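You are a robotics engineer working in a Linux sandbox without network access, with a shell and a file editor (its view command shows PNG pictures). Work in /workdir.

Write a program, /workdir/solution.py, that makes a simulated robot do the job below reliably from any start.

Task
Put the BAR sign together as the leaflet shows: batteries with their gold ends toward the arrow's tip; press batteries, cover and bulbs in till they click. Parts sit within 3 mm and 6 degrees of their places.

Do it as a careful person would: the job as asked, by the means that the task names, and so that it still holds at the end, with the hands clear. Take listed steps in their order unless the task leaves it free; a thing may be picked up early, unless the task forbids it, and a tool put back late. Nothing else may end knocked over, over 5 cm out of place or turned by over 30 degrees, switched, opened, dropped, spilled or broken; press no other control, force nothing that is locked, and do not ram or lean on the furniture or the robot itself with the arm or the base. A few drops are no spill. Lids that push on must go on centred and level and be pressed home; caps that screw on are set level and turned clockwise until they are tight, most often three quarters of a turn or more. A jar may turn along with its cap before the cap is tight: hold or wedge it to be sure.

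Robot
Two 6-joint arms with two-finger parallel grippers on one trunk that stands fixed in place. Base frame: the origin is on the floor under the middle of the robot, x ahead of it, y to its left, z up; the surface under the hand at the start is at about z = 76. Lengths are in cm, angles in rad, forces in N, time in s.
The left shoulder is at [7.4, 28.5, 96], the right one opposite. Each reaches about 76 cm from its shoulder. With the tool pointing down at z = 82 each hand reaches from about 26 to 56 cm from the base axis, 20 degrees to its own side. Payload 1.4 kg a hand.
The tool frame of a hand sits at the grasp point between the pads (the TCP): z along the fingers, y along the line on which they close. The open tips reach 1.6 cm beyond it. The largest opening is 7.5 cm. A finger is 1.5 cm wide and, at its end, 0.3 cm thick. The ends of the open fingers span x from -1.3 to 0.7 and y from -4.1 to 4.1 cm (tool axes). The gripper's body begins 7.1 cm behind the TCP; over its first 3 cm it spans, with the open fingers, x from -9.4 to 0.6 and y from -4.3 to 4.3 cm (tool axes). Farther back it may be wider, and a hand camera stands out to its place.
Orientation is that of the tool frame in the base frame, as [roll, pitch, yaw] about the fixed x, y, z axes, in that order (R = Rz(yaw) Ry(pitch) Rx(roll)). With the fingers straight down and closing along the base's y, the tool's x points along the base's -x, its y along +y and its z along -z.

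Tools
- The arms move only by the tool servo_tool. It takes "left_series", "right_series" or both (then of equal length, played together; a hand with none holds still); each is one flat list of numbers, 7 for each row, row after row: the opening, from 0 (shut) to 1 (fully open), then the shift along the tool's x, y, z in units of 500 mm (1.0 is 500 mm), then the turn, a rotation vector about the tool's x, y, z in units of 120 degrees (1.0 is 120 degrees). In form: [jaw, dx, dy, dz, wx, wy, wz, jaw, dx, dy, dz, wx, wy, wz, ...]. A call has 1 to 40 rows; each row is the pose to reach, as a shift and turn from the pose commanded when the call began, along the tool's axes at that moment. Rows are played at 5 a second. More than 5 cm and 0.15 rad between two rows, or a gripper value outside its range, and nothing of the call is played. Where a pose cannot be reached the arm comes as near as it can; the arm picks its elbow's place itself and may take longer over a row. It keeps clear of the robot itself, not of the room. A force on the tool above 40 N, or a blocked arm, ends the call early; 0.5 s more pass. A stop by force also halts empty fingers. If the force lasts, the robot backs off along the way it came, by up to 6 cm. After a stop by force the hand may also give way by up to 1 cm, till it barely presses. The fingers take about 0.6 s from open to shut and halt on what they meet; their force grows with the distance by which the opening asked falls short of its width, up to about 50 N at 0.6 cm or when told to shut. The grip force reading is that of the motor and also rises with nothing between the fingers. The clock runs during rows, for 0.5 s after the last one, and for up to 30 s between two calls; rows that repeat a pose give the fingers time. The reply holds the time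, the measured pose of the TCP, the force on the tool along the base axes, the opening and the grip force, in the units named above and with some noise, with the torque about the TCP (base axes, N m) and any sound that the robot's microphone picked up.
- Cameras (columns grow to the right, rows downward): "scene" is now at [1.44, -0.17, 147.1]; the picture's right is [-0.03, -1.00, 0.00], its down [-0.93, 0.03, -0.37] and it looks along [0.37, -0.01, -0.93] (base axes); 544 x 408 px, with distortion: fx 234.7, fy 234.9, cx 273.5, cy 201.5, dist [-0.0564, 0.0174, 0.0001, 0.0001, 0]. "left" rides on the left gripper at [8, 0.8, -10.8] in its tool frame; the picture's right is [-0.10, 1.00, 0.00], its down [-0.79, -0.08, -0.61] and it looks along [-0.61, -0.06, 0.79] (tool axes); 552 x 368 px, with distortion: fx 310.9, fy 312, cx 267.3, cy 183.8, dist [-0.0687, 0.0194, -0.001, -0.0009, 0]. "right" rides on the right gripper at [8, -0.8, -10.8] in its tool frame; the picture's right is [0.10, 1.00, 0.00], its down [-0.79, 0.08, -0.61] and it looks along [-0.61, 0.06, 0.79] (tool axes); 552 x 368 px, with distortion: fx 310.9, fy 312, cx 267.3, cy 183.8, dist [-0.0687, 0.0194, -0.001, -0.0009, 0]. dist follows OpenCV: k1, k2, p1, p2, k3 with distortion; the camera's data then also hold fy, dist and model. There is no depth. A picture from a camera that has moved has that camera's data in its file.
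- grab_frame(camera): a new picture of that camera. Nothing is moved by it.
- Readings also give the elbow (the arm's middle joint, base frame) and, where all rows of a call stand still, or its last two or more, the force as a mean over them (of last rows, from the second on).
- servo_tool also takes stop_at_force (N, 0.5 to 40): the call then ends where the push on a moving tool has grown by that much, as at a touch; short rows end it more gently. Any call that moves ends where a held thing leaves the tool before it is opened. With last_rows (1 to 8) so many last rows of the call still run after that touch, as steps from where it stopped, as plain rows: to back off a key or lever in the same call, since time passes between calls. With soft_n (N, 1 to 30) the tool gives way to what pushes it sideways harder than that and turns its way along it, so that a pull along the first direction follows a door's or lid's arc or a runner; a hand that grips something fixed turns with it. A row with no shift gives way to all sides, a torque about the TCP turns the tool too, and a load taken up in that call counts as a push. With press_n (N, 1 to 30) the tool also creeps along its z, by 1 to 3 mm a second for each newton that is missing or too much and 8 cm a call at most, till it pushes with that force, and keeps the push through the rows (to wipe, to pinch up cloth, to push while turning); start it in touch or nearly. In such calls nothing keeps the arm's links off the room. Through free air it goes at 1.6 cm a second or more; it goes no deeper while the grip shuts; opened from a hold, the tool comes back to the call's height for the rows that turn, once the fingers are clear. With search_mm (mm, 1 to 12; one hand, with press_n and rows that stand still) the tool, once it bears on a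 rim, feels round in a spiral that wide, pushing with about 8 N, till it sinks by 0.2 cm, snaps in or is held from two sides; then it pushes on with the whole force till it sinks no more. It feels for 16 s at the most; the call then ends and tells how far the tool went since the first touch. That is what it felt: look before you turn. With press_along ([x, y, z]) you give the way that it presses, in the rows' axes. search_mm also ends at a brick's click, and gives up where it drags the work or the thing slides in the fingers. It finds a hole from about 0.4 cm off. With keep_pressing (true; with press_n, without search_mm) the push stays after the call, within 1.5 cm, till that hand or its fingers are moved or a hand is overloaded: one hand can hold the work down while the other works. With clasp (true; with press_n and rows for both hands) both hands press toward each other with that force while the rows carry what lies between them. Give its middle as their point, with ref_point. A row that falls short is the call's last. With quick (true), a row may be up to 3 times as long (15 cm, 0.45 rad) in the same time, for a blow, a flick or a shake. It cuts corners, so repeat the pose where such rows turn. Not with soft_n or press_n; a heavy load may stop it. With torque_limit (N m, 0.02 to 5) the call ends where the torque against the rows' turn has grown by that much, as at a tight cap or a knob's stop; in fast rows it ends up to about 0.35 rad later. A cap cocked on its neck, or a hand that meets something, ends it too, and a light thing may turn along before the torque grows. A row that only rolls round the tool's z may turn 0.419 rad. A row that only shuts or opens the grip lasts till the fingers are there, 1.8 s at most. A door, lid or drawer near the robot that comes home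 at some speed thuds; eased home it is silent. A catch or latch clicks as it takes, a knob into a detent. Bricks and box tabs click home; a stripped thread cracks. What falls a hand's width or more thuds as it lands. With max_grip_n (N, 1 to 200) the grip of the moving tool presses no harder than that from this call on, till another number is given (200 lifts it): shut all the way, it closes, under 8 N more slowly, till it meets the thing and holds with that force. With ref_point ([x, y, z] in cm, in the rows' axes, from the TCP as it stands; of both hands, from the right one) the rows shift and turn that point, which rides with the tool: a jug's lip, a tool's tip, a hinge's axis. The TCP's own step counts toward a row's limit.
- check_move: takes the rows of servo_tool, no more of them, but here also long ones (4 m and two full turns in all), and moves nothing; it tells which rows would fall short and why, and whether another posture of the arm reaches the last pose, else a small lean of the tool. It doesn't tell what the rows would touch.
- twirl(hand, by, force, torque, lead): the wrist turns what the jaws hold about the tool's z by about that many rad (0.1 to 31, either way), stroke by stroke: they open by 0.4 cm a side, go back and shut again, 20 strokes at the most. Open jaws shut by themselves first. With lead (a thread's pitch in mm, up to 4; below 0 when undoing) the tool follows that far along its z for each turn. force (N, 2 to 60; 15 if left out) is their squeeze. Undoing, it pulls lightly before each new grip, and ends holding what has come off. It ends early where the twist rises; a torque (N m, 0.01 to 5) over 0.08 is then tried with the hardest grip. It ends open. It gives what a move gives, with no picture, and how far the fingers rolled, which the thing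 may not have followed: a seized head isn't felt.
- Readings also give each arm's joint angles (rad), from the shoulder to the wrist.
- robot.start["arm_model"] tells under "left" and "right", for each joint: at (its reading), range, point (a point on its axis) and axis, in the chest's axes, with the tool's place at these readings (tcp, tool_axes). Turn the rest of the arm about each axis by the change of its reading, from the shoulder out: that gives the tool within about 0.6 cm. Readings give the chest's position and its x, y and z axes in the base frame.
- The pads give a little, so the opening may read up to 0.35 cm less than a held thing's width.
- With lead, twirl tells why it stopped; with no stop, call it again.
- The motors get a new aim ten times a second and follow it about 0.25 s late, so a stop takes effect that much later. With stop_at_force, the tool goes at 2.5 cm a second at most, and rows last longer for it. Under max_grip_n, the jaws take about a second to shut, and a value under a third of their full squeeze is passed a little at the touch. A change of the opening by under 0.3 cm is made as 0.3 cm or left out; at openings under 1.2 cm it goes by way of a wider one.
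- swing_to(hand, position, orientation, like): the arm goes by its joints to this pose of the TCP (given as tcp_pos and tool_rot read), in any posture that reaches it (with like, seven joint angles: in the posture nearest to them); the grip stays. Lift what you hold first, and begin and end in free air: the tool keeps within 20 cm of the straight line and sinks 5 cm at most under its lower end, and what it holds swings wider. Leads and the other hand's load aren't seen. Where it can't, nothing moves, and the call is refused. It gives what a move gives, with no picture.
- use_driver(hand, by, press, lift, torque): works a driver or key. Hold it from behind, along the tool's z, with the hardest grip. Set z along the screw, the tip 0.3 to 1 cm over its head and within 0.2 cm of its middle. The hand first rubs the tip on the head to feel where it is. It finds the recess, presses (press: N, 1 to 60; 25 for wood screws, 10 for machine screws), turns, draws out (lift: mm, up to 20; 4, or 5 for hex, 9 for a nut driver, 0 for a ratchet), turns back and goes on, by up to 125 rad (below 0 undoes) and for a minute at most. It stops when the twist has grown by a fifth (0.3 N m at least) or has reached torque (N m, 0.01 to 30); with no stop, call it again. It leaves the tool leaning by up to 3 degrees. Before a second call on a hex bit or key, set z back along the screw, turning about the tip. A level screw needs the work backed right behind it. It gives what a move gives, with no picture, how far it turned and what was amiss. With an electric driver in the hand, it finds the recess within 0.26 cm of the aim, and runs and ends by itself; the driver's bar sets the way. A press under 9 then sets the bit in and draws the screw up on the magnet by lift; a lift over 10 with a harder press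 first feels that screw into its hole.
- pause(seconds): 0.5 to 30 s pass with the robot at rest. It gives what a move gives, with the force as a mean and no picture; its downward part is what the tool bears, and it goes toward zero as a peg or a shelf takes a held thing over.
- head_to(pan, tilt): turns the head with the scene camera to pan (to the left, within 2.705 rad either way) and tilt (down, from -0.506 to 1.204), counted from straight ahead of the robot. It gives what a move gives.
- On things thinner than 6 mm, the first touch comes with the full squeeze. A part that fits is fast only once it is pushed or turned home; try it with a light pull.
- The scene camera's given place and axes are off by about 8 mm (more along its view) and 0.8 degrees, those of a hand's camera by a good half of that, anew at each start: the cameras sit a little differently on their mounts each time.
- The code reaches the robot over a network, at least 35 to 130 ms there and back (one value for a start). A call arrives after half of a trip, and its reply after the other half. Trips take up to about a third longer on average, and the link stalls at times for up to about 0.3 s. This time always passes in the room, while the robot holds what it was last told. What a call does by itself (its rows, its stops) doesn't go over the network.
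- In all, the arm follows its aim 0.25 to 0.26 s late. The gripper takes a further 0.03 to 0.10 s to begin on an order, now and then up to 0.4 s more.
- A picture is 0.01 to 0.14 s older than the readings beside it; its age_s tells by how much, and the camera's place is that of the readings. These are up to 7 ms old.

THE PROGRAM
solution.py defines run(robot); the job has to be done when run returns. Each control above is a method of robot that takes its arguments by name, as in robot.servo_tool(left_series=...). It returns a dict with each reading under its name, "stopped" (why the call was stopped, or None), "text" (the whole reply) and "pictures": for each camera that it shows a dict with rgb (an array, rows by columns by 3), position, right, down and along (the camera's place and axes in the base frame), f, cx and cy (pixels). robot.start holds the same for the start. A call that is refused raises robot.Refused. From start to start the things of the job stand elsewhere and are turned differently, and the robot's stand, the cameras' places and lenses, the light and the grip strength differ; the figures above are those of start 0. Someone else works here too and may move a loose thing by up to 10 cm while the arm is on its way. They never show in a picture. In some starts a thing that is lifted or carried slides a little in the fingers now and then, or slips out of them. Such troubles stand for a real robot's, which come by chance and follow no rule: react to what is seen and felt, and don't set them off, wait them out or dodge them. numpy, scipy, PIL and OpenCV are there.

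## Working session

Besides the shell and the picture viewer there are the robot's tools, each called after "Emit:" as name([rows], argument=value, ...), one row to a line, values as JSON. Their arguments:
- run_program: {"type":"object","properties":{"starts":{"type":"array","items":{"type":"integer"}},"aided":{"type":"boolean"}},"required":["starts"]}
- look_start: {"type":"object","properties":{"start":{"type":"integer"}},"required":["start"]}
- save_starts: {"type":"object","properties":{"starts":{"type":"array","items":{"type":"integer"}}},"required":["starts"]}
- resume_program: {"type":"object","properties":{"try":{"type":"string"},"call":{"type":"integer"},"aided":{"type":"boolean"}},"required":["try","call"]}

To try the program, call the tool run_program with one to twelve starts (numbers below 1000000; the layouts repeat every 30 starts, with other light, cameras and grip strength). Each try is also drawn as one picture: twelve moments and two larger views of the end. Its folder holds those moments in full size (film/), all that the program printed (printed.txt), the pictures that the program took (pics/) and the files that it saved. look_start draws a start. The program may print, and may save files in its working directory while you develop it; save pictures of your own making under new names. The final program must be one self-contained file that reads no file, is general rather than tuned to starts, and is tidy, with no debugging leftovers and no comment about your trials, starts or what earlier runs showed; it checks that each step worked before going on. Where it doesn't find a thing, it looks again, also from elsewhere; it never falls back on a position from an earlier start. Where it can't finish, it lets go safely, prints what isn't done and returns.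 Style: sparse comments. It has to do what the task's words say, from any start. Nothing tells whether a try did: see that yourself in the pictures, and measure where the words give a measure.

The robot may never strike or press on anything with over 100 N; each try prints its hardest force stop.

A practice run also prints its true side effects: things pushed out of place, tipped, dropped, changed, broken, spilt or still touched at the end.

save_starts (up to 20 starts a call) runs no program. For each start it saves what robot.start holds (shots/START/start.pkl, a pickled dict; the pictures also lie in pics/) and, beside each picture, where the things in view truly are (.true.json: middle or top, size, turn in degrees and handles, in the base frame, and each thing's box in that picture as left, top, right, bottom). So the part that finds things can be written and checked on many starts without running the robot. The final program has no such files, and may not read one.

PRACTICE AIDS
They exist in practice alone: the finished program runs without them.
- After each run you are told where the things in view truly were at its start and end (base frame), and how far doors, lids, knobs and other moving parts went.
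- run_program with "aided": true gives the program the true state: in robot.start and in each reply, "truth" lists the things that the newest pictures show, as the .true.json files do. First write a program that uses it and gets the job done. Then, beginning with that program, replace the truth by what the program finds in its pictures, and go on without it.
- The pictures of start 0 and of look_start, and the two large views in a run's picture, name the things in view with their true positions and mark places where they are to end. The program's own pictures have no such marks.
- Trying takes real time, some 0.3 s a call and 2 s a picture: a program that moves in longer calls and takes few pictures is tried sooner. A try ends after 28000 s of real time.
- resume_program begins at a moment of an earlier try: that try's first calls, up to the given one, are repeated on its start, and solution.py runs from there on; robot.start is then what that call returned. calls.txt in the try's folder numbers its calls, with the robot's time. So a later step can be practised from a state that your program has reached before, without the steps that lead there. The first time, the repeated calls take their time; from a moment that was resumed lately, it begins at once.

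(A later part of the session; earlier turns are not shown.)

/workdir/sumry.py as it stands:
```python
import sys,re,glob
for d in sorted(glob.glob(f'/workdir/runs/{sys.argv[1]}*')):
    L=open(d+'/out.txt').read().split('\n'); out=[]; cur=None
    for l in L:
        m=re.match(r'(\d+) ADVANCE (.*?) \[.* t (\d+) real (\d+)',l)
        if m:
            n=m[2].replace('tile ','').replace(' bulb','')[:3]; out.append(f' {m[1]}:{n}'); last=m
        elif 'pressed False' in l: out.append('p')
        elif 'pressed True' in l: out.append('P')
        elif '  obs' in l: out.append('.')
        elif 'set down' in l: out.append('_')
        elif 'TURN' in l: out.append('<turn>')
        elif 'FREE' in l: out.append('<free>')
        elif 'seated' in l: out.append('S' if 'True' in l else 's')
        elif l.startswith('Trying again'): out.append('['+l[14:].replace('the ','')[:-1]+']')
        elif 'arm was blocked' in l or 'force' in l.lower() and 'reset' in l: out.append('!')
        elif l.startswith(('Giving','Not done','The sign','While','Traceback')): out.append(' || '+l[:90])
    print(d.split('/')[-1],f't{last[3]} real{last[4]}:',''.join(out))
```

Emit:
run_program(starts=[8,3,7,9,10,11], aided=true)

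```text
start 8: the program ran to its end; ended at 938 s after 506 calls; force stops 0; side effects: none; picture: runs/027_start8/film.png
truly, at the start (base frame, cm): cream letter tile middle [71.5, -25.9, 78.2], turned 61.0 degrees; yellow letter tile middle [62.3, -30.5, 78.2], turned -82.0 degrees; teal letter tile middle [65.2, -49.8, 78.0], turned 27.0 degrees; yellow globe bulb middle [48.9, -26.5, 79.9], turned -90.0 degrees; yellow globe bulb middle [54.7, -26.5, 79.9], turned -90.0 degrees; white globe bulb middle [48.9, -38.5, 79.9], turned -90.0 degrees; white globe bulb middle [54.7, -38.5, 79.9], turned -90.0 degrees; yellow globe bulb middle [54.7, -32.5, 79.9], turned -90.0 degrees; yellow globe bulb middle [54.7, -44.5, 79.9], turned -90.0 degrees; white globe bulb middle [48.9, -44.5, 79.9], turned -90.0 degrees; yellow globe bulb middle [48.9, -32.5, 79.9], turned -90.0 degrees; battery middle [43.4, 12.4, 77.3], turned -154.0 degrees; battery middle [39.7, 21.7, 76.7], turned 122.0 degrees; battery cover middle [76.4, -44.4, 78.0], turned 85.0 degrees; blunt pencil middle [47.5, -70.1, 76.4], turned -91.0 degrees; blunt pencil middle [49.7, -70.1, 76.4], turned -90.0 degrees
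truly, at the end (base frame, cm): cream letter tile middle [60.9, 15.9, 80.0], turned -90.0 degrees; yellow letter tile middle [60.9, 10.5, 80.0], turned -90.0 degrees; teal letter tile middle [61.0, 5.1, 80.0], turned -90.0 degrees; yellow globe bulb middle [67.0, 0.5, 81.2], turned -30.0 degrees; yellow globe bulb middle [61.0, -4.9, 81.2], turned -59.0 degrees; white globe bulb middle [66.0, 10.1, 81.2], turned 179.0 degrees; white globe bulb middle [56.0, 10.1, 81.2], turned -46.0 degrees; yellow globe bulb middle [55.0, 0.5, 81.2], turned -44.0 degrees; yellow globe bulb middle [56.0, 18.6, 81.2], turned 0.0 degrees; white globe bulb middle [61.0, -0.1, 81.2], turned -15.0 degrees; yellow globe bulb middle [66.0, 18.6, 81.2], turned 14.0 degrees; battery cover middle [61.0, 23.4, 80.1], turned -90.0 degrees; teal t-shirt middle [34.1, 63.9, 79.1], its own corners (two of the hem, then the upper outer ends) [[30.9, 62.8, 76.9], [33.5, 62.1, 76.1], [39.9, 55.3, 76.1], [31.4, 73.9, 76.2]], the middle of its top edge [38.5, 65.6, 76.2], 21% lying open; folded booklet middle [56.0, 53.0, 76.1], turned 5.0 degrees; blunt pencil middle [47.5, -70.1, 76.4], turned -91.0 degrees; top left desk drawer middle [35.5, 59.6, 59.5], slid to 0.0 (shut 0.0, open 29.7)
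truly, parts that move: coin tube rack slides from 0 (shut) to 40 (open) mm: -0 at the start, -0 to -0 on the way, -0 at the end; coin sorter crank turns from 0 (shut) to 360 (open) degrees: -0 at the start, -0 to -0 on the way, -0 at the end; top left desk drawer slides from 0 (shut) to 297 (open) mm: 0 at the start, 0 to 0 on the way, 0 at the end

start 3: the program ran to its end; ended at 1007 s after 504 calls; force stops 0; side effects: none; picture: runs/027_start3/film.png
truly, at the start (base frame, cm): cream letter tile middle [63.5, -23.7, 78.2], turned 165.0 degrees; yellow letter tile middle [70.8, -23.8, 78.2], turned 82.0 degrees; teal letter tile middle [71.1, -30.6, 78.2], turned 9.0 degrees; yellow globe bulb middle [48.9, -16.5, 79.9], turned -90.0 degrees; yellow globe bulb middle [54.7, -16.5, 79.9], turned -90.0 degrees; white globe bulb middle [48.9, -28.5, 79.9], turned -90.0 degrees; white globe bulb middle [54.7, -28.5, 79.9], turned -90.0 degrees; yellow globe bulb middle [54.7, -22.5, 79.9], turned -90.0 degrees; yellow globe bulb middle [54.7, -34.5, 79.9], turned -90.0 degrees; white globe bulb middle [48.9, -34.5, 79.9], turned -90.0 degrees; yellow globe bulb middle [48.9, -22.5, 79.9], turned -90.0 degrees; battery middle [42.3, 19.4, 76.7], turned 114.0 degrees; battery middle [40.1, 32.9, 76.7], turned -143.0 degrees; battery cover middle [70.3, -39.4, 78.2], turned 102.0 degrees; blunt pencil middle [47.5, -60.1, 76.4], turned -91.0 degrees; blunt pencil middle [49.7, -60.1, 76.4], turned -90.0 degrees
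truly, at the end (base frame, cm): cream letter tile middle [60.9, 25.9, 80.0], turned -90.0 degrees; yellow letter tile middle [60.9, 20.5, 80.0], turned -90.0 degrees; teal letter tile middle [60.9, 15.1, 80.0], turned -90.0 degrees; yellow globe bulb middle [67.0, 10.5, 81.2], turned -60.0 degrees; yellow globe bulb middle [61.0, 5.1, 81.2], turned -75.0 degrees; white globe bulb middle [66.0, 20.1, 81.2], turned -1.0 degrees; white globe bulb middle [56.0, 20.1, 81.2], turned -30.0 degrees; yellow globe bulb middle [55.0, 10.5, 81.2], turned -60.0 degrees; yellow globe bulb middle [56.0, 28.6, 81.2], turned -30.0 degrees; white globe bulb middle [61.0, 9.9, 81.2], turned 151.0 degrees; yellow globe bulb middle [66.0, 28.6, 81.2], turned 1.0 degrees; battery cover middle [61.0, 33.4, 80.1], turned 90.0 degrees; teal t-shirt middle [34.1, 73.9, 79.1], its own corners (two of the hem, then the upper outer ends) [[30.9, 72.8, 76.9], [33.5, 72.2, 76.1], [39.9, 65.3, 76.1], [31.4, 83.9, 76.2]], the middle of its top edge [38.4, 75.6, 76.2], 21% lying open; blunt pencil middle [47.5, -60.1, 76.4], turned -91.0 degrees; blunt pencil middle [49.7, -60.1, 76.4], turned -90.0 degrees; top right desk drawer middle [35.5, -52.0, 59.5], slid to 0.0 (shut 0.0, open 29.7)
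truly, parts that move: coin tube rack slides from 0 (shut) to 40 (open) mm: -0 at the start, -0 to -0 on the way, -0 at the end; coin sorter crank turns from 0 (shut) to 360 (open) degrees: -0 at the start, -0 to -0 on the way, -0 at the end; top right desk drawer slides from 0 (shut) to 297 (open) mm: 0 at the start, 0 to 0 on the way, 0 at the end

start 7: the program ran to its end; ended at 873 s after 494 calls; force stops 0; side effects: none; picture: runs/027_start7/film.png
truly, at the start (base frame, cm): cream letter tile middle [70.7, -33.7, 78.2], turned 162.0 degrees; yellow letter tile middle [66.3, -24.7, 78.2], turned 138.0 degrees; teal letter tile middle [60.8, -36.7, 78.2], turned -34.0 degrees; yellow globe bulb middle [48.9, -26.5, 79.9], turned -90.0 degrees; yellow globe bulb middle [54.7, -26.5, 79.9], turned -90.0 degrees; white globe bulb middle [48.9, -38.5, 79.9], turned -90.0 degrees; white globe bulb middle [54.7, -38.5, 79.9], turned -90.0 degrees; yellow globe bulb middle [54.7, -32.5, 79.9], turned -90.0 degrees; yellow globe bulb middle [54.7, -44.5, 79.9], turned -90.0 degrees; white globe bulb middle [48.9, -44.5, 79.9], turned -90.0 degrees; yellow globe bulb middle [48.9, -32.5, 79.9], turned -90.0 degrees; battery middle [41.4, 8.9, 76.7], turned 140.0 degrees; battery middle [43.3, 19.9, 76.7], turned -58.0 degrees; battery cover middle [71.3, -42.0, 78.2], turned -90.0 degrees; blunt pencil middle [47.5, -70.1, 76.4], turned -91.0 degrees; arrow sign middle [61.0, 9.9, 78.8], turned -90.0 degrees
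truly, at the end (base frame, cm): cream letter tile middle [60.9, 15.8, 80.0], turned -90.0 degrees; yellow letter tile middle [60.9, 10.4, 80.0], turned -90.0 degrees; teal letter tile middle [60.9, 5.0, 80.0], turned -90.0 degrees; yellow globe bulb middle [66.0, 18.5, 81.2], turned 3.0 degrees; yellow globe bulb middle [54.9, 0.4, 81.2], turned -59.0 degrees; white globe bulb middle [65.9, 10.0, 81.2], turned 3.0 degrees; white globe bulb middle [55.9, 10.0, 81.2], turned -29.0 degrees; yellow globe bulb middle [56.0, 18.5, 81.2], turned -29.0 degrees; yellow globe bulb middle [66.9, 0.4, 81.2], turned 14.0 degrees; white globe bulb middle [60.9, -0.2, 81.2], turned -14.0 degrees; yellow globe bulb middle [60.9, -5.0, 81.2], turned -44.0 degrees; battery cover middle [61.0, 23.3, 80.1], turned -90.0 degrees; teal t-shirt middle [34.1, 63.9, 79.1], its own corners (two of the hem, then the upper outer ends) [[30.9, 62.8, 76.9], [33.5, 62.1, 76.1], [39.9, 55.3, 76.1], [31.4, 73.9, 76.2]], the middle of its top edge [38.5, 65.6, 76.2], 21% lying open; blunt pencil middle [47.5, -70.1, 76.4], turned -91.0 degrees; folded booklet middle [56.0, 53.0, 76.1], turned 5.0 degrees; top left desk drawer middle [35.5, 59.6, 59.5], slid to 0.0 (shut 0.0, open 29.7)
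truly, parts that move: coin tube rack slides from 0 (shut) to 40 (open) mm: -0 at the start, -0 to -0 on the way, -0 at the end; coin sorter crank turns from 0 (shut) to 360 (open) degrees: -0 at the start, -0 to -0 on the way, -0 at the end; top left desk drawer slides from 0 (shut) to 297 (open) mm: 0 at the start, 0 to 0 on the way, 0 at the end

start 9: the program ran to its end; ended at 1136 s after 616 calls; force stops 0; side effects: none; picture: runs/027_start9/film.png
truly, at the start (base frame, cm): cream letter tile middle [61.0, -46.9, 78.2], turned -85.0 degrees; yellow letter tile middle [71.0, -31.0, 78.2], turned -90.0 degrees; teal letter tile middle [63.9, -29.9, 78.2], turned -4.0 degrees; yellow globe bulb middle [48.9, -26.5, 79.9], turned -90.0 degrees; yellow globe bulb middle [54.7, -26.5, 79.9], turned -90.0 degrees; white globe bulb middle [48.9, -38.5, 79.9], turned -90.0 degrees; white globe bulb middle [54.7, -38.5, 79.9], turned -90.0 degrees; yellow globe bulb middle [54.7, -32.5, 79.9], turned -90.0 degrees; yellow globe bulb middle [54.7, -44.5, 79.9], turned -90.0 degrees; white globe bulb middle [48.9, -44.5, 79.9], turned -90.0 degrees; yellow globe bulb middle [48.9, -32.5, 79.9], turned -90.0 degrees; battery middle [42.2, 10.7, 76.7], turned 141.0 degrees; battery middle [40.1, 20.9, 76.7], turned 145.0 degrees; battery cover middle [70.2, -40.6, 78.2], turned 36.0 degrees; arrow sign middle [61.0, 9.9, 78.8], turned -90.0 degrees; green project board middle [60.5, -10.5, 77.5], turned -90.0 degrees
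truly, at the end (base frame, cm): cream letter tile middle [58.8, 15.5, 80.0], turned -85.0 degrees; yellow letter tile middle [59.3, 10.2, 80.0], turned -85.0 degrees; teal letter tile middle [59.8, 4.8, 80.0], turned -85.0 degrees; yellow globe bulb middle [66.2, 0.7, 81.2], turned -24.0 degrees; yellow globe bulb middle [60.7, -5.2, 81.2], turned -68.0 degrees; white globe bulb middle [64.3, 10.2, 81.2], turned 8.0 degrees; white globe bulb middle [54.3, 9.2, 81.2], turned 5.0 degrees; yellow globe bulb middle [54.3, -0.4, 81.2], turned -54.0 degrees; yellow globe bulb middle [53.5, 17.7, 81.2], turned -24.0 degrees; white globe bulb middle [60.3, -0.4, 81.2], turned -24.0 degrees; yellow globe bulb middle [63.5, 18.7, 81.2], turned -23.0 degrees; battery middle [39.2, 16.6, 76.7], turned 142.0 degrees; battery cover middle [58.1, 23.0, 80.1], turned 96.0 degrees; teal t-shirt middle [34.1, 63.9, 79.1], its own corners (two of the hem, then the upper outer ends) [[30.9, 62.8, 76.9], [33.5, 62.1, 76.1], [39.9, 55.3, 76.1], [31.4, 73.9, 76.2]], the middle of its top edge [38.5, 65.6, 76.2], 21% lying open; folded booklet middle [56.0, 53.0, 76.1], turned 5.0 degrees; blunt pencil middle [47.5, -70.1, 76.4], turned -91.0 degrees
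truly, parts that move: coin tube rack slides from 0 (shut) to 40 (open) mm: -0 at the start, -0 to -0 on the way, -0 at the end; coin sorter crank turns from 0 (shut) to 360 (open) degrees: -0 at the start, -0 to -0 on the way, -0 at the end

start 10: the program ran to its end; ended at 1176 s after 598 calls; force stops 0; side effects: none; picture: runs/027_start10/film.png
truly, at the start (base frame, cm): cream letter tile middle [60.8, -29.1, 78.2], turned 36.0 degrees; yellow letter tile middle [66.1, -17.3, 78.2], turned 74.0 degrees; teal letter tile middle [61.8, -36.5, 78.2], turned 95.0 degrees; yellow globe bulb middle [48.9, -16.5, 79.9], turned -90.0 degrees; yellow globe bulb middle [54.7, -16.5, 79.9], turned -90.0 degrees; white globe bulb middle [48.9, -28.5, 79.9], turned -90.0 degrees; white globe bulb middle [54.7, -28.5, 79.9], turned -90.0 degrees; yellow globe bulb middle [54.7, -22.5, 79.9], turned -90.0 degrees; yellow globe bulb middle [54.7, -34.5, 79.9], turned -90.0 degrees; white globe bulb middle [48.9, -34.5, 79.9], turned -90.0 degrees; yellow globe bulb middle [48.9, -22.5, 79.9], turned -90.0 degrees; battery middle [40.4, 13.2, 76.7], turned -39.0 degrees; battery middle [41.9, 37.9, 76.7], turned -158.0 degrees; battery cover middle [70.2, -26.3, 78.2], turned -110.0 degrees; blunt pencil middle [47.5, -60.1, 76.4], turned -91.0 degrees; blunt pencil middle [49.7, -60.1, 76.4], turned -90.0 degrees
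truly, at the end (base frame, cm): cream letter tile middle [60.9, 25.9, 80.0], turned -90.0 degrees; yellow letter tile middle [60.9, 20.5, 80.0], turned -90.0 degrees; teal letter tile middle [60.9, 15.1, 80.0], turned -90.0 degrees; yellow globe bulb middle [66.0, 28.6, 81.2], turned -45.0 degrees; yellow globe bulb middle [55.0, 10.5, 81.2], turned -44.0 degrees; white globe bulb middle [66.0, 20.1, 81.2], turned -1.0 degrees; white globe bulb middle [56.0, 20.1, 81.2], turned -46.0 degrees; yellow globe bulb middle [67.0, 10.5, 81.2], turned 179.0 degrees; yellow globe bulb middle [56.0, 28.6, 81.2], turned -1.0 degrees; white globe bulb middle [61.0, 9.9, 81.2], turned 179.0 degrees; yellow globe bulb middle [61.0, 5.1, 81.2], turned -31.0 degrees; battery cover middle [61.0, 33.4, 80.1], turned -90.0 degrees; teal t-shirt middle [34.1, 73.9, 79.1], its own corners (two of the hem, then the upper outer ends) [[30.9, 72.8, 76.9], [33.5, 72.1, 76.1], [39.9, 65.3, 76.1], [31.4, 83.9, 76.2]], the middle of its top edge [38.5, 75.6, 76.2], 21% lying open; blunt pencil middle [47.5, -60.1, 76.4], turned -91.0 degrees; blunt pencil middle [49.7, -60.1, 76.4], turned -90.0 degrees; top right desk drawer middle [35.5, -52.0, 59.5], slid to 0.0 (shut 0.0, open 29.7)
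truly, parts that move: coin tube rack slides from 0 (shut) to 40 (open) mm: -0 at the start, -0 to -0 on the way, -0 at the end; coin sorter crank turns from 0 (shut) to 360 (open) degrees: -0 at the start, -0 to -0 on the way, -0 at the end; top right desk drawer slides from 0 (shut) to 297 (open) mm: 0 at the start, 0 to 0 on the way, 0 at the end

start 11: the program ran to its end; ended at 1001 s after 526 calls; force stops 0; side effects: none; picture: runs/027_start11/film.png
truly, at the start (base frame, cm): cream letter tile middle [60.6, -32.2, 78.2], turned -66.0 degrees; yellow letter tile middle [70.8, -17.4, 78.2], turned -7.0 degrees; teal letter tile middle [62.6, -40.3, 77.9], turned -20.0 degrees; yellow globe bulb middle [48.9, -16.5, 79.9], turned -90.0 degrees; yellow globe bulb middle [54.7, -16.5, 79.9], turned -90.0 degrees; white globe bulb middle [48.9, -28.5, 79.9], turned -90.0 degrees; white globe bulb middle [54.7, -28.5, 79.9], turned -90.0 degrees; yellow globe bulb middle [54.7, -22.5, 79.9], turned -90.0 degrees; yellow globe bulb middle [54.7, -34.5, 79.9], turned -90.0 degrees; white globe bulb middle [48.9, -34.5, 79.9], turned -90.0 degrees; yellow globe bulb middle [48.9, -22.5, 79.9], turned -90.0 degrees; battery middle [41.8, 23.4, 76.7], turned -139.0 degrees; battery middle [40.6, 28.1, 76.7], turned 50.0 degrees; battery cover middle [69.9, -26.8, 78.2], turned -17.0 degrees; blunt pencil middle [47.5, -60.1, 76.4], turned -91.0 degrees; blunt pencil middle [49.7, -60.1, 76.4], turned -90.0 degrees
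truly, at the end (base frame, cm): cream letter tile middle [60.9, 26.0, 80.0], turned -90.0 degrees; yellow letter tile middle [60.9, 20.6, 80.0], turned -90.0 degrees; teal letter tile middle [60.9, 15.2, 80.0], turned -90.0 degrees; yellow globe bulb middle [66.9, 10.6, 81.2], turned -60.0 degrees; yellow globe bulb middle [60.9, 5.2, 81.2], turned -59.0 degrees; white globe bulb middle [67.5, 19.4, 80.9], turned -170.0 degrees; white globe bulb middle [55.9, 20.2, 81.2], turned -15.0 degrees; yellow globe bulb middle [54.9, 10.6, 81.2], turned -44.0 degrees; yellow globe bulb middle [55.9, 28.7, 81.2], turned 0.0 degrees; white globe bulb middle [60.9, 10.0, 81.2], turned 180.0 degrees; yellow globe bulb middle [65.9, 28.7, 81.2], turned -29.0 degrees; battery cover middle [61.0, 33.5, 80.1], turned 90.0 degrees; teal t-shirt middle [34.1, 73.9, 79.1], its own corners (two of the hem, then the upper outer ends) [[30.9, 72.8, 76.9], [33.5, 72.2, 76.1], [39.9, 65.3, 76.1], [31.4, 83.9, 76.2]], the middle of its top edge [38.4, 75.6, 76.2], 21% lying open; blunt pencil middle [47.5, -60.1, 76.4], turned -91.0 degrees; blunt pencil middle [49.7, -60.1, 76.4], turned -90.0 degrees; top right desk drawer middle [35.5, -52.0, 59.5], slid to 0.0 (shut 0.0, open 29.7)
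truly, parts that move: coin tube rack slides from 0 (shut) to 40 (open) mm: -0 at the start, -0 to -0 on the way, -0 at the end; coin sorter crank turns from 0 (shut) to 360 (open) degrees: -0 at the start, -0 to -0 on the way, -0 at the end; top right desk drawer slides from 0 (shut) to 297 (open) mm: 0 at the start, 0 to 0 on the way, 0 at the end
```

```bash
cd /workdir && python3 sumry.py 027 && ls runs | tail -12 && wc -l src/*.py
```

```text
027_start10 t1135 real1210:  30:bat...P 52:bat...P 74:cov[cover needs another grip] 87:cov[cover needs another grip] 99:cov[cover needs another grip] 111:cov[cover needs another grip] 123:cov[cover needs another grip] 135:cov[cover needs another grip] 147:cov<free>_ 171:cov_ 186:cov...P 207:B_ 222:B_ 237:B...S 255:A_ 270:A...S 289:R_ 304:R...S 323:whi_ 340:whi...P 361:whi_ 378:whi...P 399:whi_ 416:whi...P 437:yel_ 452:yel...P 473:yel....P 499:yel...P 522:yel_ 538:yel...P 559:yel_ 576:yel...P || The sign is assembled.
027_start11 t960 real1161:  30:bat...P 56:bat...P 75:cov_ 100:cov...P 121:B_ 136:B...S 155:A_ 170:A...S 189:R_ 204:R...S 223:whi_ 241:whi[white bulb is not where it was] 247:whi...!.P 279:whi_ 296:whi...P 317:whi_ 334:whi...P 355:yel......P 387:yel_ 404:yel....P 427:yel.....P 460:yel...P 486:yel_ 504:yel...P || The sign is assembled.
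027_start3 t964 real1117:  30:bat.....P 59:bat...P 81:cov_ 106:cov...P 127:B_ 142:B...S 161:A_ 176:A...S 195:R_ 210:R...S 229:whi_ 256:whi...P 277:whi_ 295:whi...P 316:whi_ 333:whi...P 355:yel...P 380:yel_ 397:yel...P 418:yel...P 443:yel...P 466:yel_ 482:yel...P || The sign is assembled.
027_start7 t832 real1024:  31:bat...P 57:bat...P 77:cov<free>_ 101:cov_ 115:cov...P 136:B_ 154:B...S 173:A_ 188:A....S 209:R_ 224:R...S 243:whi_ 260:whi...P 281:whi...P 304:whi_ 320:whi...P 341:yel....P 364:yel_ 380:yel......P 409:yel....P 434:yel...P 456:yel_ 472:yel...P || The sign is assembled.
027_start8 t897 real1115:  30:bat_ 49:bat...P 70:bat...P 90:cov_ 111:cov...P 132:B_ 151:B...S 170:A_ 185:A...S 204:R_ 219:R...S 238:whi_ 262:whi...P 283:whi.....P 312:whi_ 328:whi...P 349:yel.....P 378:yel_ 394:yel...P 415:yel.....P 444:yel...P 468:yel_ 484:yel...P || The sign is assembled.
027_start9 t1096 real1226:  31:bat...P 57:bat[battery is not where it was] 61:bat[battery was missed] 75:bat[battery needs another grip] 83:bat[battery needs another grip] 91:bat[battery is not where it was] 99:bat[battery was missed] 113:bat[battery was missed] 127:bat[battery needs another grip] 135:bat[battery was missed] 149:bat[battery is not where it was] 158:bat...[battery slipped out] 184:bat....P 207:cov_ 230:cov...P 251:B_ 267:B...S 286:A_ 302:A......S 329:R_ 345:R...S 365:whi_ 382:whi...P 403:whi...P 426:whi..[a pose is out of reach]_ 449:whi...P 471:yel...P 495:yel_ 511:yel...P 532:yel...P 555:yel...P 577:yel_ 594:yel...P || The sign is assembled.
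025_start5
025_start8
026_start3
026_start5
026_start6
026_start8
027_start10
027_start11
027_start3
027_start7
027_start8
027_start9
  121 src/a_geometry.py
  322 src/b_pictures.py
   49 src/c_hand.py
  291 src/d_kit.py
  259 src/e_arm.py
  186 src/f_room.py
  150 src/g_plan.py
  379 src/h_job.py
 1757 total
```

```bash
cd /workdir && cat src/h_job.py
```

```text
# ---------------------------------------------------------------- the job

class Job(Planner):
    """While a part is held, grip is its pose in the tool's frame."""
    arm = part = grip = anchor = width = place = None

    def prepare(self):
        for arm in self.arms:
            arm.measure_mount()
        pic = self.find_board()
        self.find_sign(pic)
        self.survey(pic)
        for arm in self.arms:
            if not (self.calibrate(arm) or self.calibrate(arm)):
                raise Trouble(f'the {arm.side} hand does not see the sign')

    # -------- finding parts

    def sightings(self, part, pic):
        homes = self.board.pose @ part.homes
        homes = homes[clearance(homes[:, :3, 3], self.solids(part, self.board, self.sign)) > 0.3]
        for _, T in search(pic, part, homes, (0, 0, 0, 0.3, 0.3, 0), 8):
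            yield homes[norm(homes[:, :3, 3] - T[:3, 3]).argmin()]
        yield from (T for _, T in self.hunt(part, pic))

    def survey(self, pic):
        for part in self.parts[::-1]:
            if part.pose is None:
                part.pose = next(self.sightings(part, pic), None)

    def view(self, place, back, side=1):
        """A picture of a place from the nearer hand. Far out, the hand rolls so that its camera still looks from above."""
        for arm in sorted(self.arms, key=lambda arm: norm(arm.base - place)):
            turns = [hand_turn(heading(place - arm.base), tilt * DEG, side * arm.outward * 1.3 * (tilt > 25)) for tilt in range(10, 56, 5)]
            goal = arm.first_reached([pose(place, turn) @ pose(-back * Z) for turn in turns])
            if goal is not None:
                self.use(arm)
                arm.travel(goal, self.boxes())
                return arm.picture()
        return None

    def adopt(self, part, fit):
        part.sure = bool(fit)
        if fit:
            part.pose = part.tidy(fit.pose)
        return part.sure

    def spot(self, part, pic, within):
        return self.adopt(part, self.fit_part(part, pic, part.pose, within))

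    def inspect(self, part):
        pictures = ((self.view(part.pose[:3, 3], back, side), within) for back, side, within in ((10, 1, 3.5), (15, -1, 8)))
        fits = (self.fit_part(part, pic, part.pose, within) for pic, within in pictures if pic)
        return self.adopt(part, best_fit(filter(None, fits), 0.66, 14, 0.85))

    def locate(self, part):
        """Makes sure of a part's pose; looks for it all over the table if it is not where it was."""
        if part.sure or part.pose is not None and self.inspect(part):
            return
        part.pose = None
        for part.pose in list(self.sightings(part, self.scene()))[:4]:
            if self.inspect(part):
                return
        part.pose = None
        raise Trouble(f'the {part.name} is not in sight')

    def review(self):
        """Looks over the table for things that are no longer where they were."""
        pic = self.scene()
        for part in self.loose:
            part.sure = False
            if part.pose is not None and climb(pic, part, part.pose, (0, 0, 0.05, 0.5, 0.5, 0))[0] < 0.55:
                part.pose = None
        self.find_sign(pic)
        self.survey(pic)

    # -------- taking and holding

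    def hover(self, part, arm, tool, opening):
        """Sees the part from above a tool pose, and moves that pose along with it."""
        self.use(arm)
        arm.travel(shifted(tool, HOVER), self.boxes(), opening)
        before = part.pose
        if not self.spot(part, arm.picture(), 1.5):
            raise Trouble(f'the {part.name} is not where it was')
        now = min((part.pose @ twin for twin in part.twins), key=lambda T: norm(between(before, T)))
        return (now @ inv(before) if part.skewed else pose(now[:3, 3] - before[:3, 3])) @ tool

    def approach(self, part, arm, hold, tool):
        """Hovers over the part until the hand is in line with it; changes the hold if the planned one turns out poor."""
        for _ in range(4):
            aimed, moved = tool, self.hover(part, arm, tool, min(hold[1] + part.room, FULL))
            (cost,), (tool,) = self.grasps(arm, part, [hold], self.boxes(part))
            if cost > 12:
                ways = [way for way in self.pickups(part) if way[1] is arm]
                if not ways:
                    raise Trouble(f'the {part.name} needs another grip')
                _, _, hold, tool = min(ways, key=lambda way: way[0] + 3 * norm(between(moved, way[3]) * (6, 6, 6, 1, 1, 1)))
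            if norm(between(aimed, tool) * (6, 6, 6, 1, 1, 1)) < 1:
                break
        return hold, tool

    def descend(self, arm, tool):
        self.shunned += (tool,)
        arm.straight(shifted(tool, 2.8 * Z), shifted(tool, 0.5 * Z), shifted(tool, 0.25 * Z), tool, step=0.8)
        if arm.tool[2, 3] > tool[2, 3] + 0.15:
            arm.straight(shifted(tool, min(arm.tool[2, 3] - tool[2, 3], 0.4) * -Z))
        if arm.tool[2, 3] > tool[2, 3] + 0.45:
            raise Trouble('a finger met something')

    def take(self, part, arm, hold, tool):
        hold, tool = self.approach(part, arm, hold, tool)
        self.descend(arm, tool)
        seen = inv(arm.tool) @ part.pose
        arm.grip(0)
        if not 0.7 * hold[1] < arm.width < hold[1] + 0.8:
            raise Trouble(f'the {part.name} was missed')
        self.arm, self.part, self.width, part.sure = arm, part, arm.width, False
        self.grip = self.anchor = part.pinched(seen)
        arm.load = apply(self.grip, part.hull)
        arm.rise(3.5)
        self.fit_held(arm.picture(), pose(self.grip[:3, 3], seen[:3, :3]))
        self.anchor, self.shunned = self.grip, self.shunned[:-1]

    def holding(self):
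        return self.part is not None and self.arm.width > 0.6 * self.width

    def fit_held(self, pic, *others):
        """Measures how the part sits in the fingers. The anchor, its last trusted grip, stands in for what the picture can't tell."""
        arm, part, tool = self.arm, self.part, self.arm.tool
        if not self.holding():
            raise Trouble(f'the {part.name} slipped out')
        screens = self.screens(part) + carried(self.sign.pose, self.sign.frames)

        def fits(grips, play):
            for grip, reaches in itertools.product(grips, ([4, 3, 2, 2], [10, 7, 4, 3, 2, 2])):
                fit = Fit(pic, tool @ grip, part.edges, play, reaches, screens, tool @ pose(grip[:3, 3]))
                fit.slip = norm(between(tool @ self.anchor, fit.pose) * (2, 2, 2, 1, 1, 1))
                fit.score -= 8 * fit.slip
                yield fit

        rolled = [self.anchor @ roll for roll in part.rolls]
        fit = best_fit(fits([self.anchor, *others, *rolled], part.play * (1 if others else 0.5)), 0.66, 14, 0.8)
        if not fit or fit.slip > 0.4:
            steps = grid([0], np.arange(-3, 4) * 0.15, [0], np.arange(-3, 4) * 0.4, [0], np.arange(-3, 4) * 0.4)
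            middle = pose(self.grip[:3, 3])
            poses = tool @ middle @ np.array([motion(d) for d in steps]) @ inv(middle) @ self.grip
            grips = [inv(tool) @ T for _, T in search(pic, part, poses, [0.06] * 3 + [0.2] * 3, 4, 0.5)]
            fit = best_fit(fits([self.anchor, *others, *rolled, *grips], part.play * 1.3), 0.55, 14)
            if fit and fit.slip > 0.4:
                self.anchor = inv(tool) @ fit.pose
        if fit:
            self.grip, self.width = inv(tool) @ fit.pose, arm.width
        part.pose = tool @ self.grip
        arm.load = apply(self.grip, part.hull)
        return fit

    def carry(self, place):
        self.part.pose = None
        self.arm.travel(place @ inv(self.grip), self.boxes())

    def glide(self, place, *heights, step=2.5):
        self.arm.straight(*(shifted(place, height * Z) @ inv(self.grip) for height in heights), step=step)

    def drop_grip(self):
        self.part.pose, self.arm.load = self.arm.tool @ self.grip, np.zeros((0, 3))
        self.arm = self.part = self.grip = None

    def release(self):
        arm = self.arm
        arm.push(-Z)
        arm.grip(self.width + self.part.room / 2)
        self.drop_grip()
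        arm.rise(4)
        arm.grip(FULL)
        return arm.picture()

    def set_down(self, seat=None):
        """Puts the held part where it can best be taken to its seat from, or else aside."""
        arm, part = self.arm, self.part
        if not self.sign.sure:
            self.find_sign(self.scene())
        for lift, aside in itertools.product((0, 0.35, 0.8), (seat is None, seat is not None)):
            stops = self.stops(part, aside)
            cost, tools = self.set_downs(arm, part, shifted(stops, lift * Z), (inv(self.grip), self.width))
            if len(stops) and cost.min() < NEVER:
                break
        else:
            raise Trouble(f'there is no place for the {part.name}')
        place = tools[(cost if seat is None else cost + self.onward(part, seat, stops)).argmin()] @ self.grip
        self.carry(shifted(place, 2 * Z))
        self.fit_held(arm.picture())
        self.glide(place, 1.2, -0.35, step=0.25)
        self.spot(part, self.release(), 2.0)

    # -------- making room

    def turn(self, part):
        """Nudges a slab that lies too far out to be gripped as it is turned."""
        arm = min(self.arms, key=lambda arm: norm(arm.base - part.pose[:3, 3]))
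        tool, shift = self.nudge(arm, part) if part.skewed else (None, None)
        if tool is None:
            return False
        tool = self.hover(part, arm, tool, 0)
        self.descend(arm, tool)
        part.sure = False
        arm.straight(shifted(tool, shift), step=0.25)
        arm.straight(shifted(tool, 0.6 * shift))
        arm.rise(4)
        self.shunned = self.shunned[:-1]
        return True

    def free(self, part, *freeing):
        """Makes a part easier to grip by setting aside what is in the way, or by turning it."""
        blockers = [other for other in self.blockers(part) if other not in freeing]
        if not blockers and self.turn(part):
            return
        near = [other for other in self.loose if other.pose is not None and other not in (part, *freeing)]
        for other in blockers or sorted(near, key=lambda other: norm(other.pose[:3, 3] - part.pose[:3, 3]))[:1]:
            self.locate(other)
            ways = self.pickups(other)
            if not ways:
                return self.free(other, part, *freeing)
            self.take(other, *ways[0][1:])
            return self.set_down()
        raise Trouble(f'the {part.name} cannot be gripped')

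    # -------- seating

    def observe(self, seat, tracking=True):
        """Looks at the held part and the sign in one picture; returns the part's offset from the seat."""
        pic = self.arm.picture()
        self.fit_held(pic)
        fit = self.fit_target(self.sign, self.arm, pic)
        if not fit and not tracking:
            fit = self.fit_target(self.sign, self.arm, pic, rough=True)
            self.sign.sure = bool(fit)
            if not fit:
                raise Trouble('the sign is not where it was')
        if fit:
            self.move_sign(fit.pose)
            self.place = fit.pose @ seat
        return self.part.pose[:3, 3] - self.place[:3, 3]

    def line_up(self, seat, aside):
        """Brings the held part to just over its seat, looking after each move."""
        for _ in range(4):
            rough = norm((self.part.pose - self.place)[:2, 3]) > 0.6
            self.glide(shifted(self.place, aside), self.part.entry + 1.6, self.part.entry + (1.3 if rough else 0.6))
            if norm((self.observe(seat) - aside)[:2]) < 0.27 and not rough:
                break

    def press(self, seat):
        """Presses the held part harder and harder until it clicks. With no click, a light pull tells whether it holds."""
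        arm = self.arm
        for force in range(9, 40, 6):
            if 'snap' in arm.heard or arm.astray or arm.force[2] > 32:
                break
            arm.push(-force * Z)
        if 'snap' in arm.heard:
            return True
        arm.rise(1.2)
        return self.observe(seat)[2] < 0.2

    def insert(self, seat):
        """Lowers the held part into its seat. The camera judges distance least well, so further tries vary that."""
        arm, part = self.arm, self.part
        self.carry(shifted(self.sign.pose @ seat, HOVER))
        self.observe(seat, tracking=False)
        arm.heard = ''
        for attempt, vary in enumerate(part.blur * np.array([0, 0, -1, 1, 0, -1.7, 1.7, 0])):
            aside = vary * unit((part.pose - arm.tool @ arm.mount)[:3, 3] * (1, 1, 0))
            self.line_up(seat, aside)
            self.glide(shifted(self.place, aside), part.entry + 0.35, part.entry + 0.05, part.entry - 0.3)
            arm.push(-4 * Z, arm.aim)
            inside = self.observe(seat)[2] < part.entry - 0.28 + 0.03 * attempt
            if 'snap' in arm.heard or inside and (not part.clicks or self.press(seat)):
                return self.release()
            arm.rise(part.entry + 1.6 + (self.place - part.pose)[2, 3])
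        raise Trouble(f'the {part.name} does not go in')

    def seated(self, part, seat, arm, pic):
        """Whether the picture shows the part in its seat; None if it can't tell."""
        sign = self.fit_target(self.sign, arm, pic)
        place = (sign.pose if sign else self.sign.pose) @ seat
        screens = self.screens(part) + carried(self.sign.pose, self.sign.frames)
        fit = best_fit((Fit(pic, place, part.edges, part.spread, reaches, screens) for reaches in ([4, 3, 2, 2], [12, 8, 5, 3, 2])), 0.6, 20, 0.85)
        if not fit:
            return None
        off = between(place, fit.pose)
        return norm(off[3:]) < 0.3 and norm(off[:3]) < 5 * DEG

    def advance(self, name, seat):
        """Brings a part one step nearer to its seat; tells whether it is there."""
        place = (self.sign.pose @ seat)[:3, 3]
        choices = sorted((part for part in self.loose if part.name == name),
                         key=lambda part: NEVER if part.pose is None else norm(part.pose[:3, 3] - place) + 4 * part.pose[0, 3] - 60 * part.sure)
        for part in choices[:2]:
            self.locate(part)
            for other in self.loose:
                if not (other.sure or other.pose is None or len(other.homes)) and norm(other.pose[:2, 3] - part.pose[:2, 3]) < 18:
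                    self.inspect(other)
            way = self.plan(part, seat)
            if way:
                break
        else:
            self.free(choices[0])
            return False
        _, arm, hold, tool, direct = way
        planned = tuple(self.seatings(arm, part, seat, [hold])[1]) if direct else ()
        self.take(part, arm, hold, tool)
        (cost,), (tool,) = self.seatings(arm, part, seat, [(inv(self.grip), self.width)])
        self.shunned += planned
        if cost > (NEVER / 2 if direct else part.relay):
            self.set_down(seat)
            return False
        seat = inv(self.sign.pose) @ tool @ self.grip
        pic = self.insert(seat)
        part.pose = self.sign.pose @ seat
        if part.clicks or self.seated(part, seat, arm, pic):
            part.seat, self.shunned = seat, ()
        return part.fitted

    def empty_hands(self, name=None, seat=None):
        """Gets the hands up and empty after a step that failed. A part of the given name is kept near its seat."""
        for arm in self.arms:
            arm.regain()
            if arm is self.arm and not self.holding():
                self.drop_grip()
            if arm is not self.arm and arm.opening == 0:
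                arm.grip(arm.width + 1 if arm.width > 0.5 else 0)
            if arm.gaps(arm.tool[None], self.boxes(self.part), arm.width)[0] < 2:
                arm.rise(3)
        if self.part:
            self.set_down(seat if self.part.name == name else None)

    def install(self, name, seat):
        upset = False
        for _ in range(18):
            try:
                if upset:
                    self.empty_hands(name, seat)
                    self.review()
                upset = False
                if self.advance(name, seat):
                    return
            except Trouble as trouble:
                print(f'Trying again: {trouble}.')
                upset = True
        raise Trouble(f'the {name} is not in its place')

    def assemble(self):
        self.prepare()
        for name, seat in SEATS:
            self.install(name, seat)

    def withdraw(self):
        """Leaves the hands empty and clear; a part that can't be taken anywhere is lowered where it is."""
        for attempt in range(4):
            try:
                if self.holding() and attempt > 1:
                    hull = apply(self.arm.tool, self.arm.load)
                    self.arm.straight(shifted(self.arm.tool, Z * (self.ground(self.part)(hull) - hull[:, 2]).max()))
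                    self.release()
                self.empty_hands()
                return self.use(None)
            except Trouble as trouble:
                print(f'While withdrawing: {trouble}.')


def run(robot):
    job = Job(robot)
    try:
        job.assemble()
    except (Trouble, robot.Refused) as trouble:
        print(f'Giving up: {trouble}.')
    job.withdraw()
    missing = [part.name for part in job.loose]
    print('Not done: ' + ', '.join(missing) if missing else 'The sign is assembled.')
```

```bash
cd /workdir && cat log.sh && cat dev.py | head -120 && cat x.py
```

```text
#!/bin/sh
# compact log: log.sh run from-pattern [n]
sed -n "/$2/,\$p" runs/$1/out.txt | sed -e 's/np.float64//g' -e 's/\[ */[/g' -e 's/  */ /g' -e 's/ \]/]/g' | cut -c1-${4:-170} | head -${3:-60}

import pickle, sys, os, glob, time
np.set_printoptions(precision=2, suppress=True, linewidth=200)
class Spy:
    def __init__(s, robot, first=0):
        s.r, s.start, s.Refused, s.log, s.n, s.truth, s.loud, s.t = robot, robot.start, robot.Refused, [], first, robot.start.get('truth') or [], False, 0
    def __getattr__(s, name):
        f = getattr(s.r, name)
        def call(**kw):
            s.n += 1
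            o = f(**kw)
            s.last = o; s.t = o.get('t', s.t)
            s.log.append((s.n, name, kw, {k: v for k, v in o.items() if k not in ('pictures', 'truth')}))
            if o.get('truth'): s.truth = o['truth']
            if name == 'grab_frame' and kw['camera'] == 'scene': PICS.append((s.n, 'scene', np.eye(4), 0, JOB[0].eye if JOB and JOB[0].eye is not None else np.eye(4), o))
            if name != 'grab_frame' and (s.loud or o.get('stopped') or o.get('heard')):
                side = 'left' if 'left_series' in kw or kw.get('hand') == 'left' else 'right'
                print('   ', s.n, name[:5], side[0], len(kw.get(side + '_series', [])) // 7, {k: v for k, v in kw.items() if 'series' not in k and k not in ('like', 'position', 'orientation', 'press_along')} or '', np.array(o[side + '_tcp_pos']), 'F', np.array(o[side + '_contact_force']), 'w', o[side + '_width'], (o.get('stopped') or '').replace('; the commanded pose is now the measured one', ' [reset]'), o.get('heard') or '')
            return o
        return call
    def dump(s): pickle.dump(s.log, open('log.pkl', 'wb'))
    def find(s, part):
        name = {'battery': 'battery', 'cover': 'battery cover'}.get(part.name) or (part.colour + (' letter tile' if 'tile' in part.name else ' globe bulb'))
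        T = [t for t in s.truth if t['name'] == name and 'centre' in t]
        if part.pose is not None: T.sort(key=lambda t: norm(np.array(t['centre']) - part.pose[:3, 3]))
        return T[0] if T else None
PICS, JOB = [], []
def brief(t): return '' if t is None else f"T{t['centre']} y{t['yaw']:.0f} t{t['tilt']}"
def rel(A, T):
    d = between(A, T); return f'{d[3:]} {np.round(d[:3] / DEG, 1)}'
def show(T): return 'None' if T is None else f'{T[:3, 3]} y{heading(T[:3, 0]) / DEG:.0f} t{slant(T) / DEG:.0f}'
def tl(T): return f'{np.arccos(-T[2, 2]) / DEG:.0f}'
def save(name, obj): pickle.dump(obj, open(name + '.pkl', 'wb'))
def fs(f): return 'nofit' if not f else f'{f.count}/{f.share:.2f}'
_picture = Arm.picture
def _spy_picture(a, *args, **kw):
    pic = _picture(a, *args, **kw)
    if isinstance(a.robot, Spy):
        PICS.append((a.robot.n, a.side, a.tool, a.width, pic.place, a.robot.last))
        if JOB: STATES[a.robot.n] = pickle.dumps(state(JOB[0]))
    return pic
Arm.picture = _spy_picture
STATES = {}
def state(job):
    things = job.parts + [job.board, job.sign]
    def plain(v): return ('@arm', job.arms.index(v)) if isinstance(v, Arm) else ('@thing', things.index(v)) if isinstance(v, (Part, Board, Sign)) else v
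    return dict(arms=[{k: v for k, v in a.__dict__.items() if k not in ('robot', 'reply')} for a in job.arms],
                things=[{k: plain(v) for k, v in t.__dict__.items() if k not in ('marks', 'holds', 'skewed', 'flanks', 'solid', 'fittings', 'floors', 'frames', 'parts')} for t in things],
                job={k: plain(v) for k, v in job.__dict__.items() if k not in ('robot', 'arms', 'parts', 'board', 'sign')})
def revive(robot, st, cls=None):
    import types
    job = (cls or Dev)(types.SimpleNamespace(start=pickle.load(open('/workdir/shots/0/start.pkl', 'rb')))); job.robot = robot
    things = job.parts + [job.board, job.sign]
    def rich(v): return (job.arms if v[0] == '@arm' else things)[v[1]] if isinstance(v, tuple) and len(v) == 2 and isinstance(v[0], str) and v[0][:1] == '@' else v
    for a, d in zip(job.arms, st['arms']): a.__dict__.update(d); a.robot = robot
    for t, d in zip(things, st['things']): t.__dict__.update({k: rich(v) for k, v in d.items()})
    job.__dict__.update({k: rich(v) for k, v in st['job'].items()})
    return job
def resume(r, run, call):
    job = revive(r, pickle.loads(pickle.load(open(f'/workdir/runs/{run}/states.pkl', 'rb'))[call])); r.n = call; JOB[:] = [job]
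    return job
class Dev(Job):
    def say(s, *a): print(getattr(s.robot, 'n', ''), *a)
    def tr(s, part): return brief(s.robot.find(part)) if isinstance(s.robot, Spy) else ''
    def survey(s, pic):
        new = [p for p in s.parts if p.pose is None]; first = len(new) == 14
        super().survey(pic)
        s.say('board', show(s.board.pose), 'sign', show(s.sign.pose))
        for p in s.loose:
            if p in new and (not first or not len(p.homes) or p.pose is None): print('   ', p.name, show(p.pose), s.tr(p))
    def calibrate(s, arm):
        ok = super().calibrate(arm); s.say('calibrated', arm.side, len(arm.sightings)); return ok
    def fit_part(s, part, pic, near, within=3.0):
        f = super().fit_part(part, pic, near, within); s.say(' spot', part.name, fs(f), show(f.pose) if f else '', s.tr(part)); return f
    def plan(s, part, seat, *a, **k):
        w = super().plan(part, seat, *a, **k)
        s.say(' plan', part.name, w and f'{w[0]:.1f} {w[1].side} tilt {tl(w[3])} span {w[2][1]:.1f} direct {w[4]}'); return w
    def advance(s, name, seat):
        STATES[s.robot.n] = pickle.dumps(state(s))
        s.say('ADVANCE', name, seat[:2, 3], 't', round(s.robot.t), 'real', round(time.time() - T0)); return super().advance(name, seat)
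    def fit_held(s, pic, *o):
        g = s.grip; f = super().fit_held(pic, *o); s.heldnote = f'held {fs(f)} d{rel(pose(g[:3, 3]), pose(s.grip[:3, 3], s.grip[:3, :3] @ g[:3, :3].T))} w{s.arm.width}'
        if sys._getframe(1).f_code.co_name != 'observe': s.say(' ', s.heldnote, 'at', s.grip[:3, 3])
        return f
    def fit_target(s, *a, **k):
        f = super().fit_target(*a, **k); s.targetnote = fs(f); return f
    def observe(s, seat, **k):
        off = super().observe(seat, **k)
        s.say('  obs', off, np.round(rotvec((s.part.pose @ inv(s.place))[:3, :3]) / DEG, 1), 'sign', s.targetnote, s.heldnote, s.tr(s.part)); return off
    def press(s, seat):
        ok = super().press(seat); s.say('  pressed', ok); return ok
    def set_down(s, seat=None):
        s.say(' set down', 'aside' * (seat is None)); return super().set_down(seat)
    def turn(s, part):
        s.say(' TURN', part.name); return super().turn(part)
    def free(s, part, *a):
        s.say(' FREE', part.name); return super().free(part, *a)
    def seated(s, part, *a):
        ok = super().seated(part, *a); s.say('  seated', ok, s.tr(part)); return ok
    def review(s):
        s.say(' REVIEW'); return super().review()
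    def descend(s, arm, tool):
        try: return super().descend(arm, tool)
        finally: s.say('  landed', (arm.tool - tool)[:3, 3])
_run = run
def run(robot):
    global T0
    T0 = time.time()
    spy = Spy(robot)
    out, sys.stdout = sys.stdout, open('out.txt', 'w', buffering=1)
    try: main(spy)
    except Exception:
        import traceback; traceback.print_exc(file=sys.stdout); print('EXC', traceback.format_exc()[-200:], file=out)
    finally: spy.dump(); save('pics', PICS); save('states', STATES); sys.stdout = out
def fresh(r):
    job = Dev(r); JOB[:] = [job]; return job
def main(r):
    global Job
    def Job(robot):
        job = Dev(robot); JOB[:] = [job]; return job
    _run(r)
```

```bash
cd /workdir && grep -n "" runs/027_start11/out.txt | awk -F: '$1>=1' | grep -n -E "ADV" | head -40
```

```text
10:10:30 ADVANCE battery [-13.27   1.49] t 58 real 48
22:22:56 ADVANCE battery [-13.27  -1.49] t 104 real 105
32:32:75 ADVANCE cover [-13.27   0.  ] t 134 real 145
45:45:100 ADVANCE cover [-13.27   0.  ] t 192 real 199
55:55:121 ADVANCE tile B [-5.8  0. ] t 229 real 255
63:63:136 ADVANCE tile B [-5.8  0. ] t 260 real 288
72:72:155 ADVANCE tile A [-0.41  0.  ] t 292 real 331
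80:80:170 ADVANCE tile A [-0.41  0.  ] t 327 real 369
89:89:189 ADVANCE tile R [4.99 0.  ] t 366 real 418
97:97:204 ADVANCE tile R [4.99 0.  ] t 397 real 450
106:106:223 ADVANCE white bulb [0. 5.] t 432 real 496
115:115:241 ADVANCE white bulb [0. 5.] t 473 real 539
122:122:247 ADVANCE white bulb [0. 5.] t 496 real 558
136:136:279 ADVANCE white bulb [10.2  0. ] t 554 real 656
145:145:296 ADVANCE white bulb [10.2  0. ] t 590 real 690
155:155:317 ADVANCE white bulb [ 0. -5.] t 629 real 743
164:164:334 ADVANCE white bulb [ 0. -5.] t 660 real 777
174:174:355 ADVANCE yellow bulb [9.6 6. ] t 696 real 826
188:188:387 ADVANCE yellow bulb [-8.5  5. ] t 758 real 922
197:197:404 ADVANCE yellow bulb [-8.5  5. ] t 792 real 958
208:208:427 ADVANCE yellow bulb [15.  0.] t 837 real 1017
223:223:460 ADVANCE yellow bulb [ 9.6 -6. ] t 893 real 1090
236:236:486 ADVANCE yellow bulb [-8.5 -5. ] t 931 real 1134
246:246:504 ADVANCE yellow bulb [-8.5 -5. ] t 960 real 1161
```

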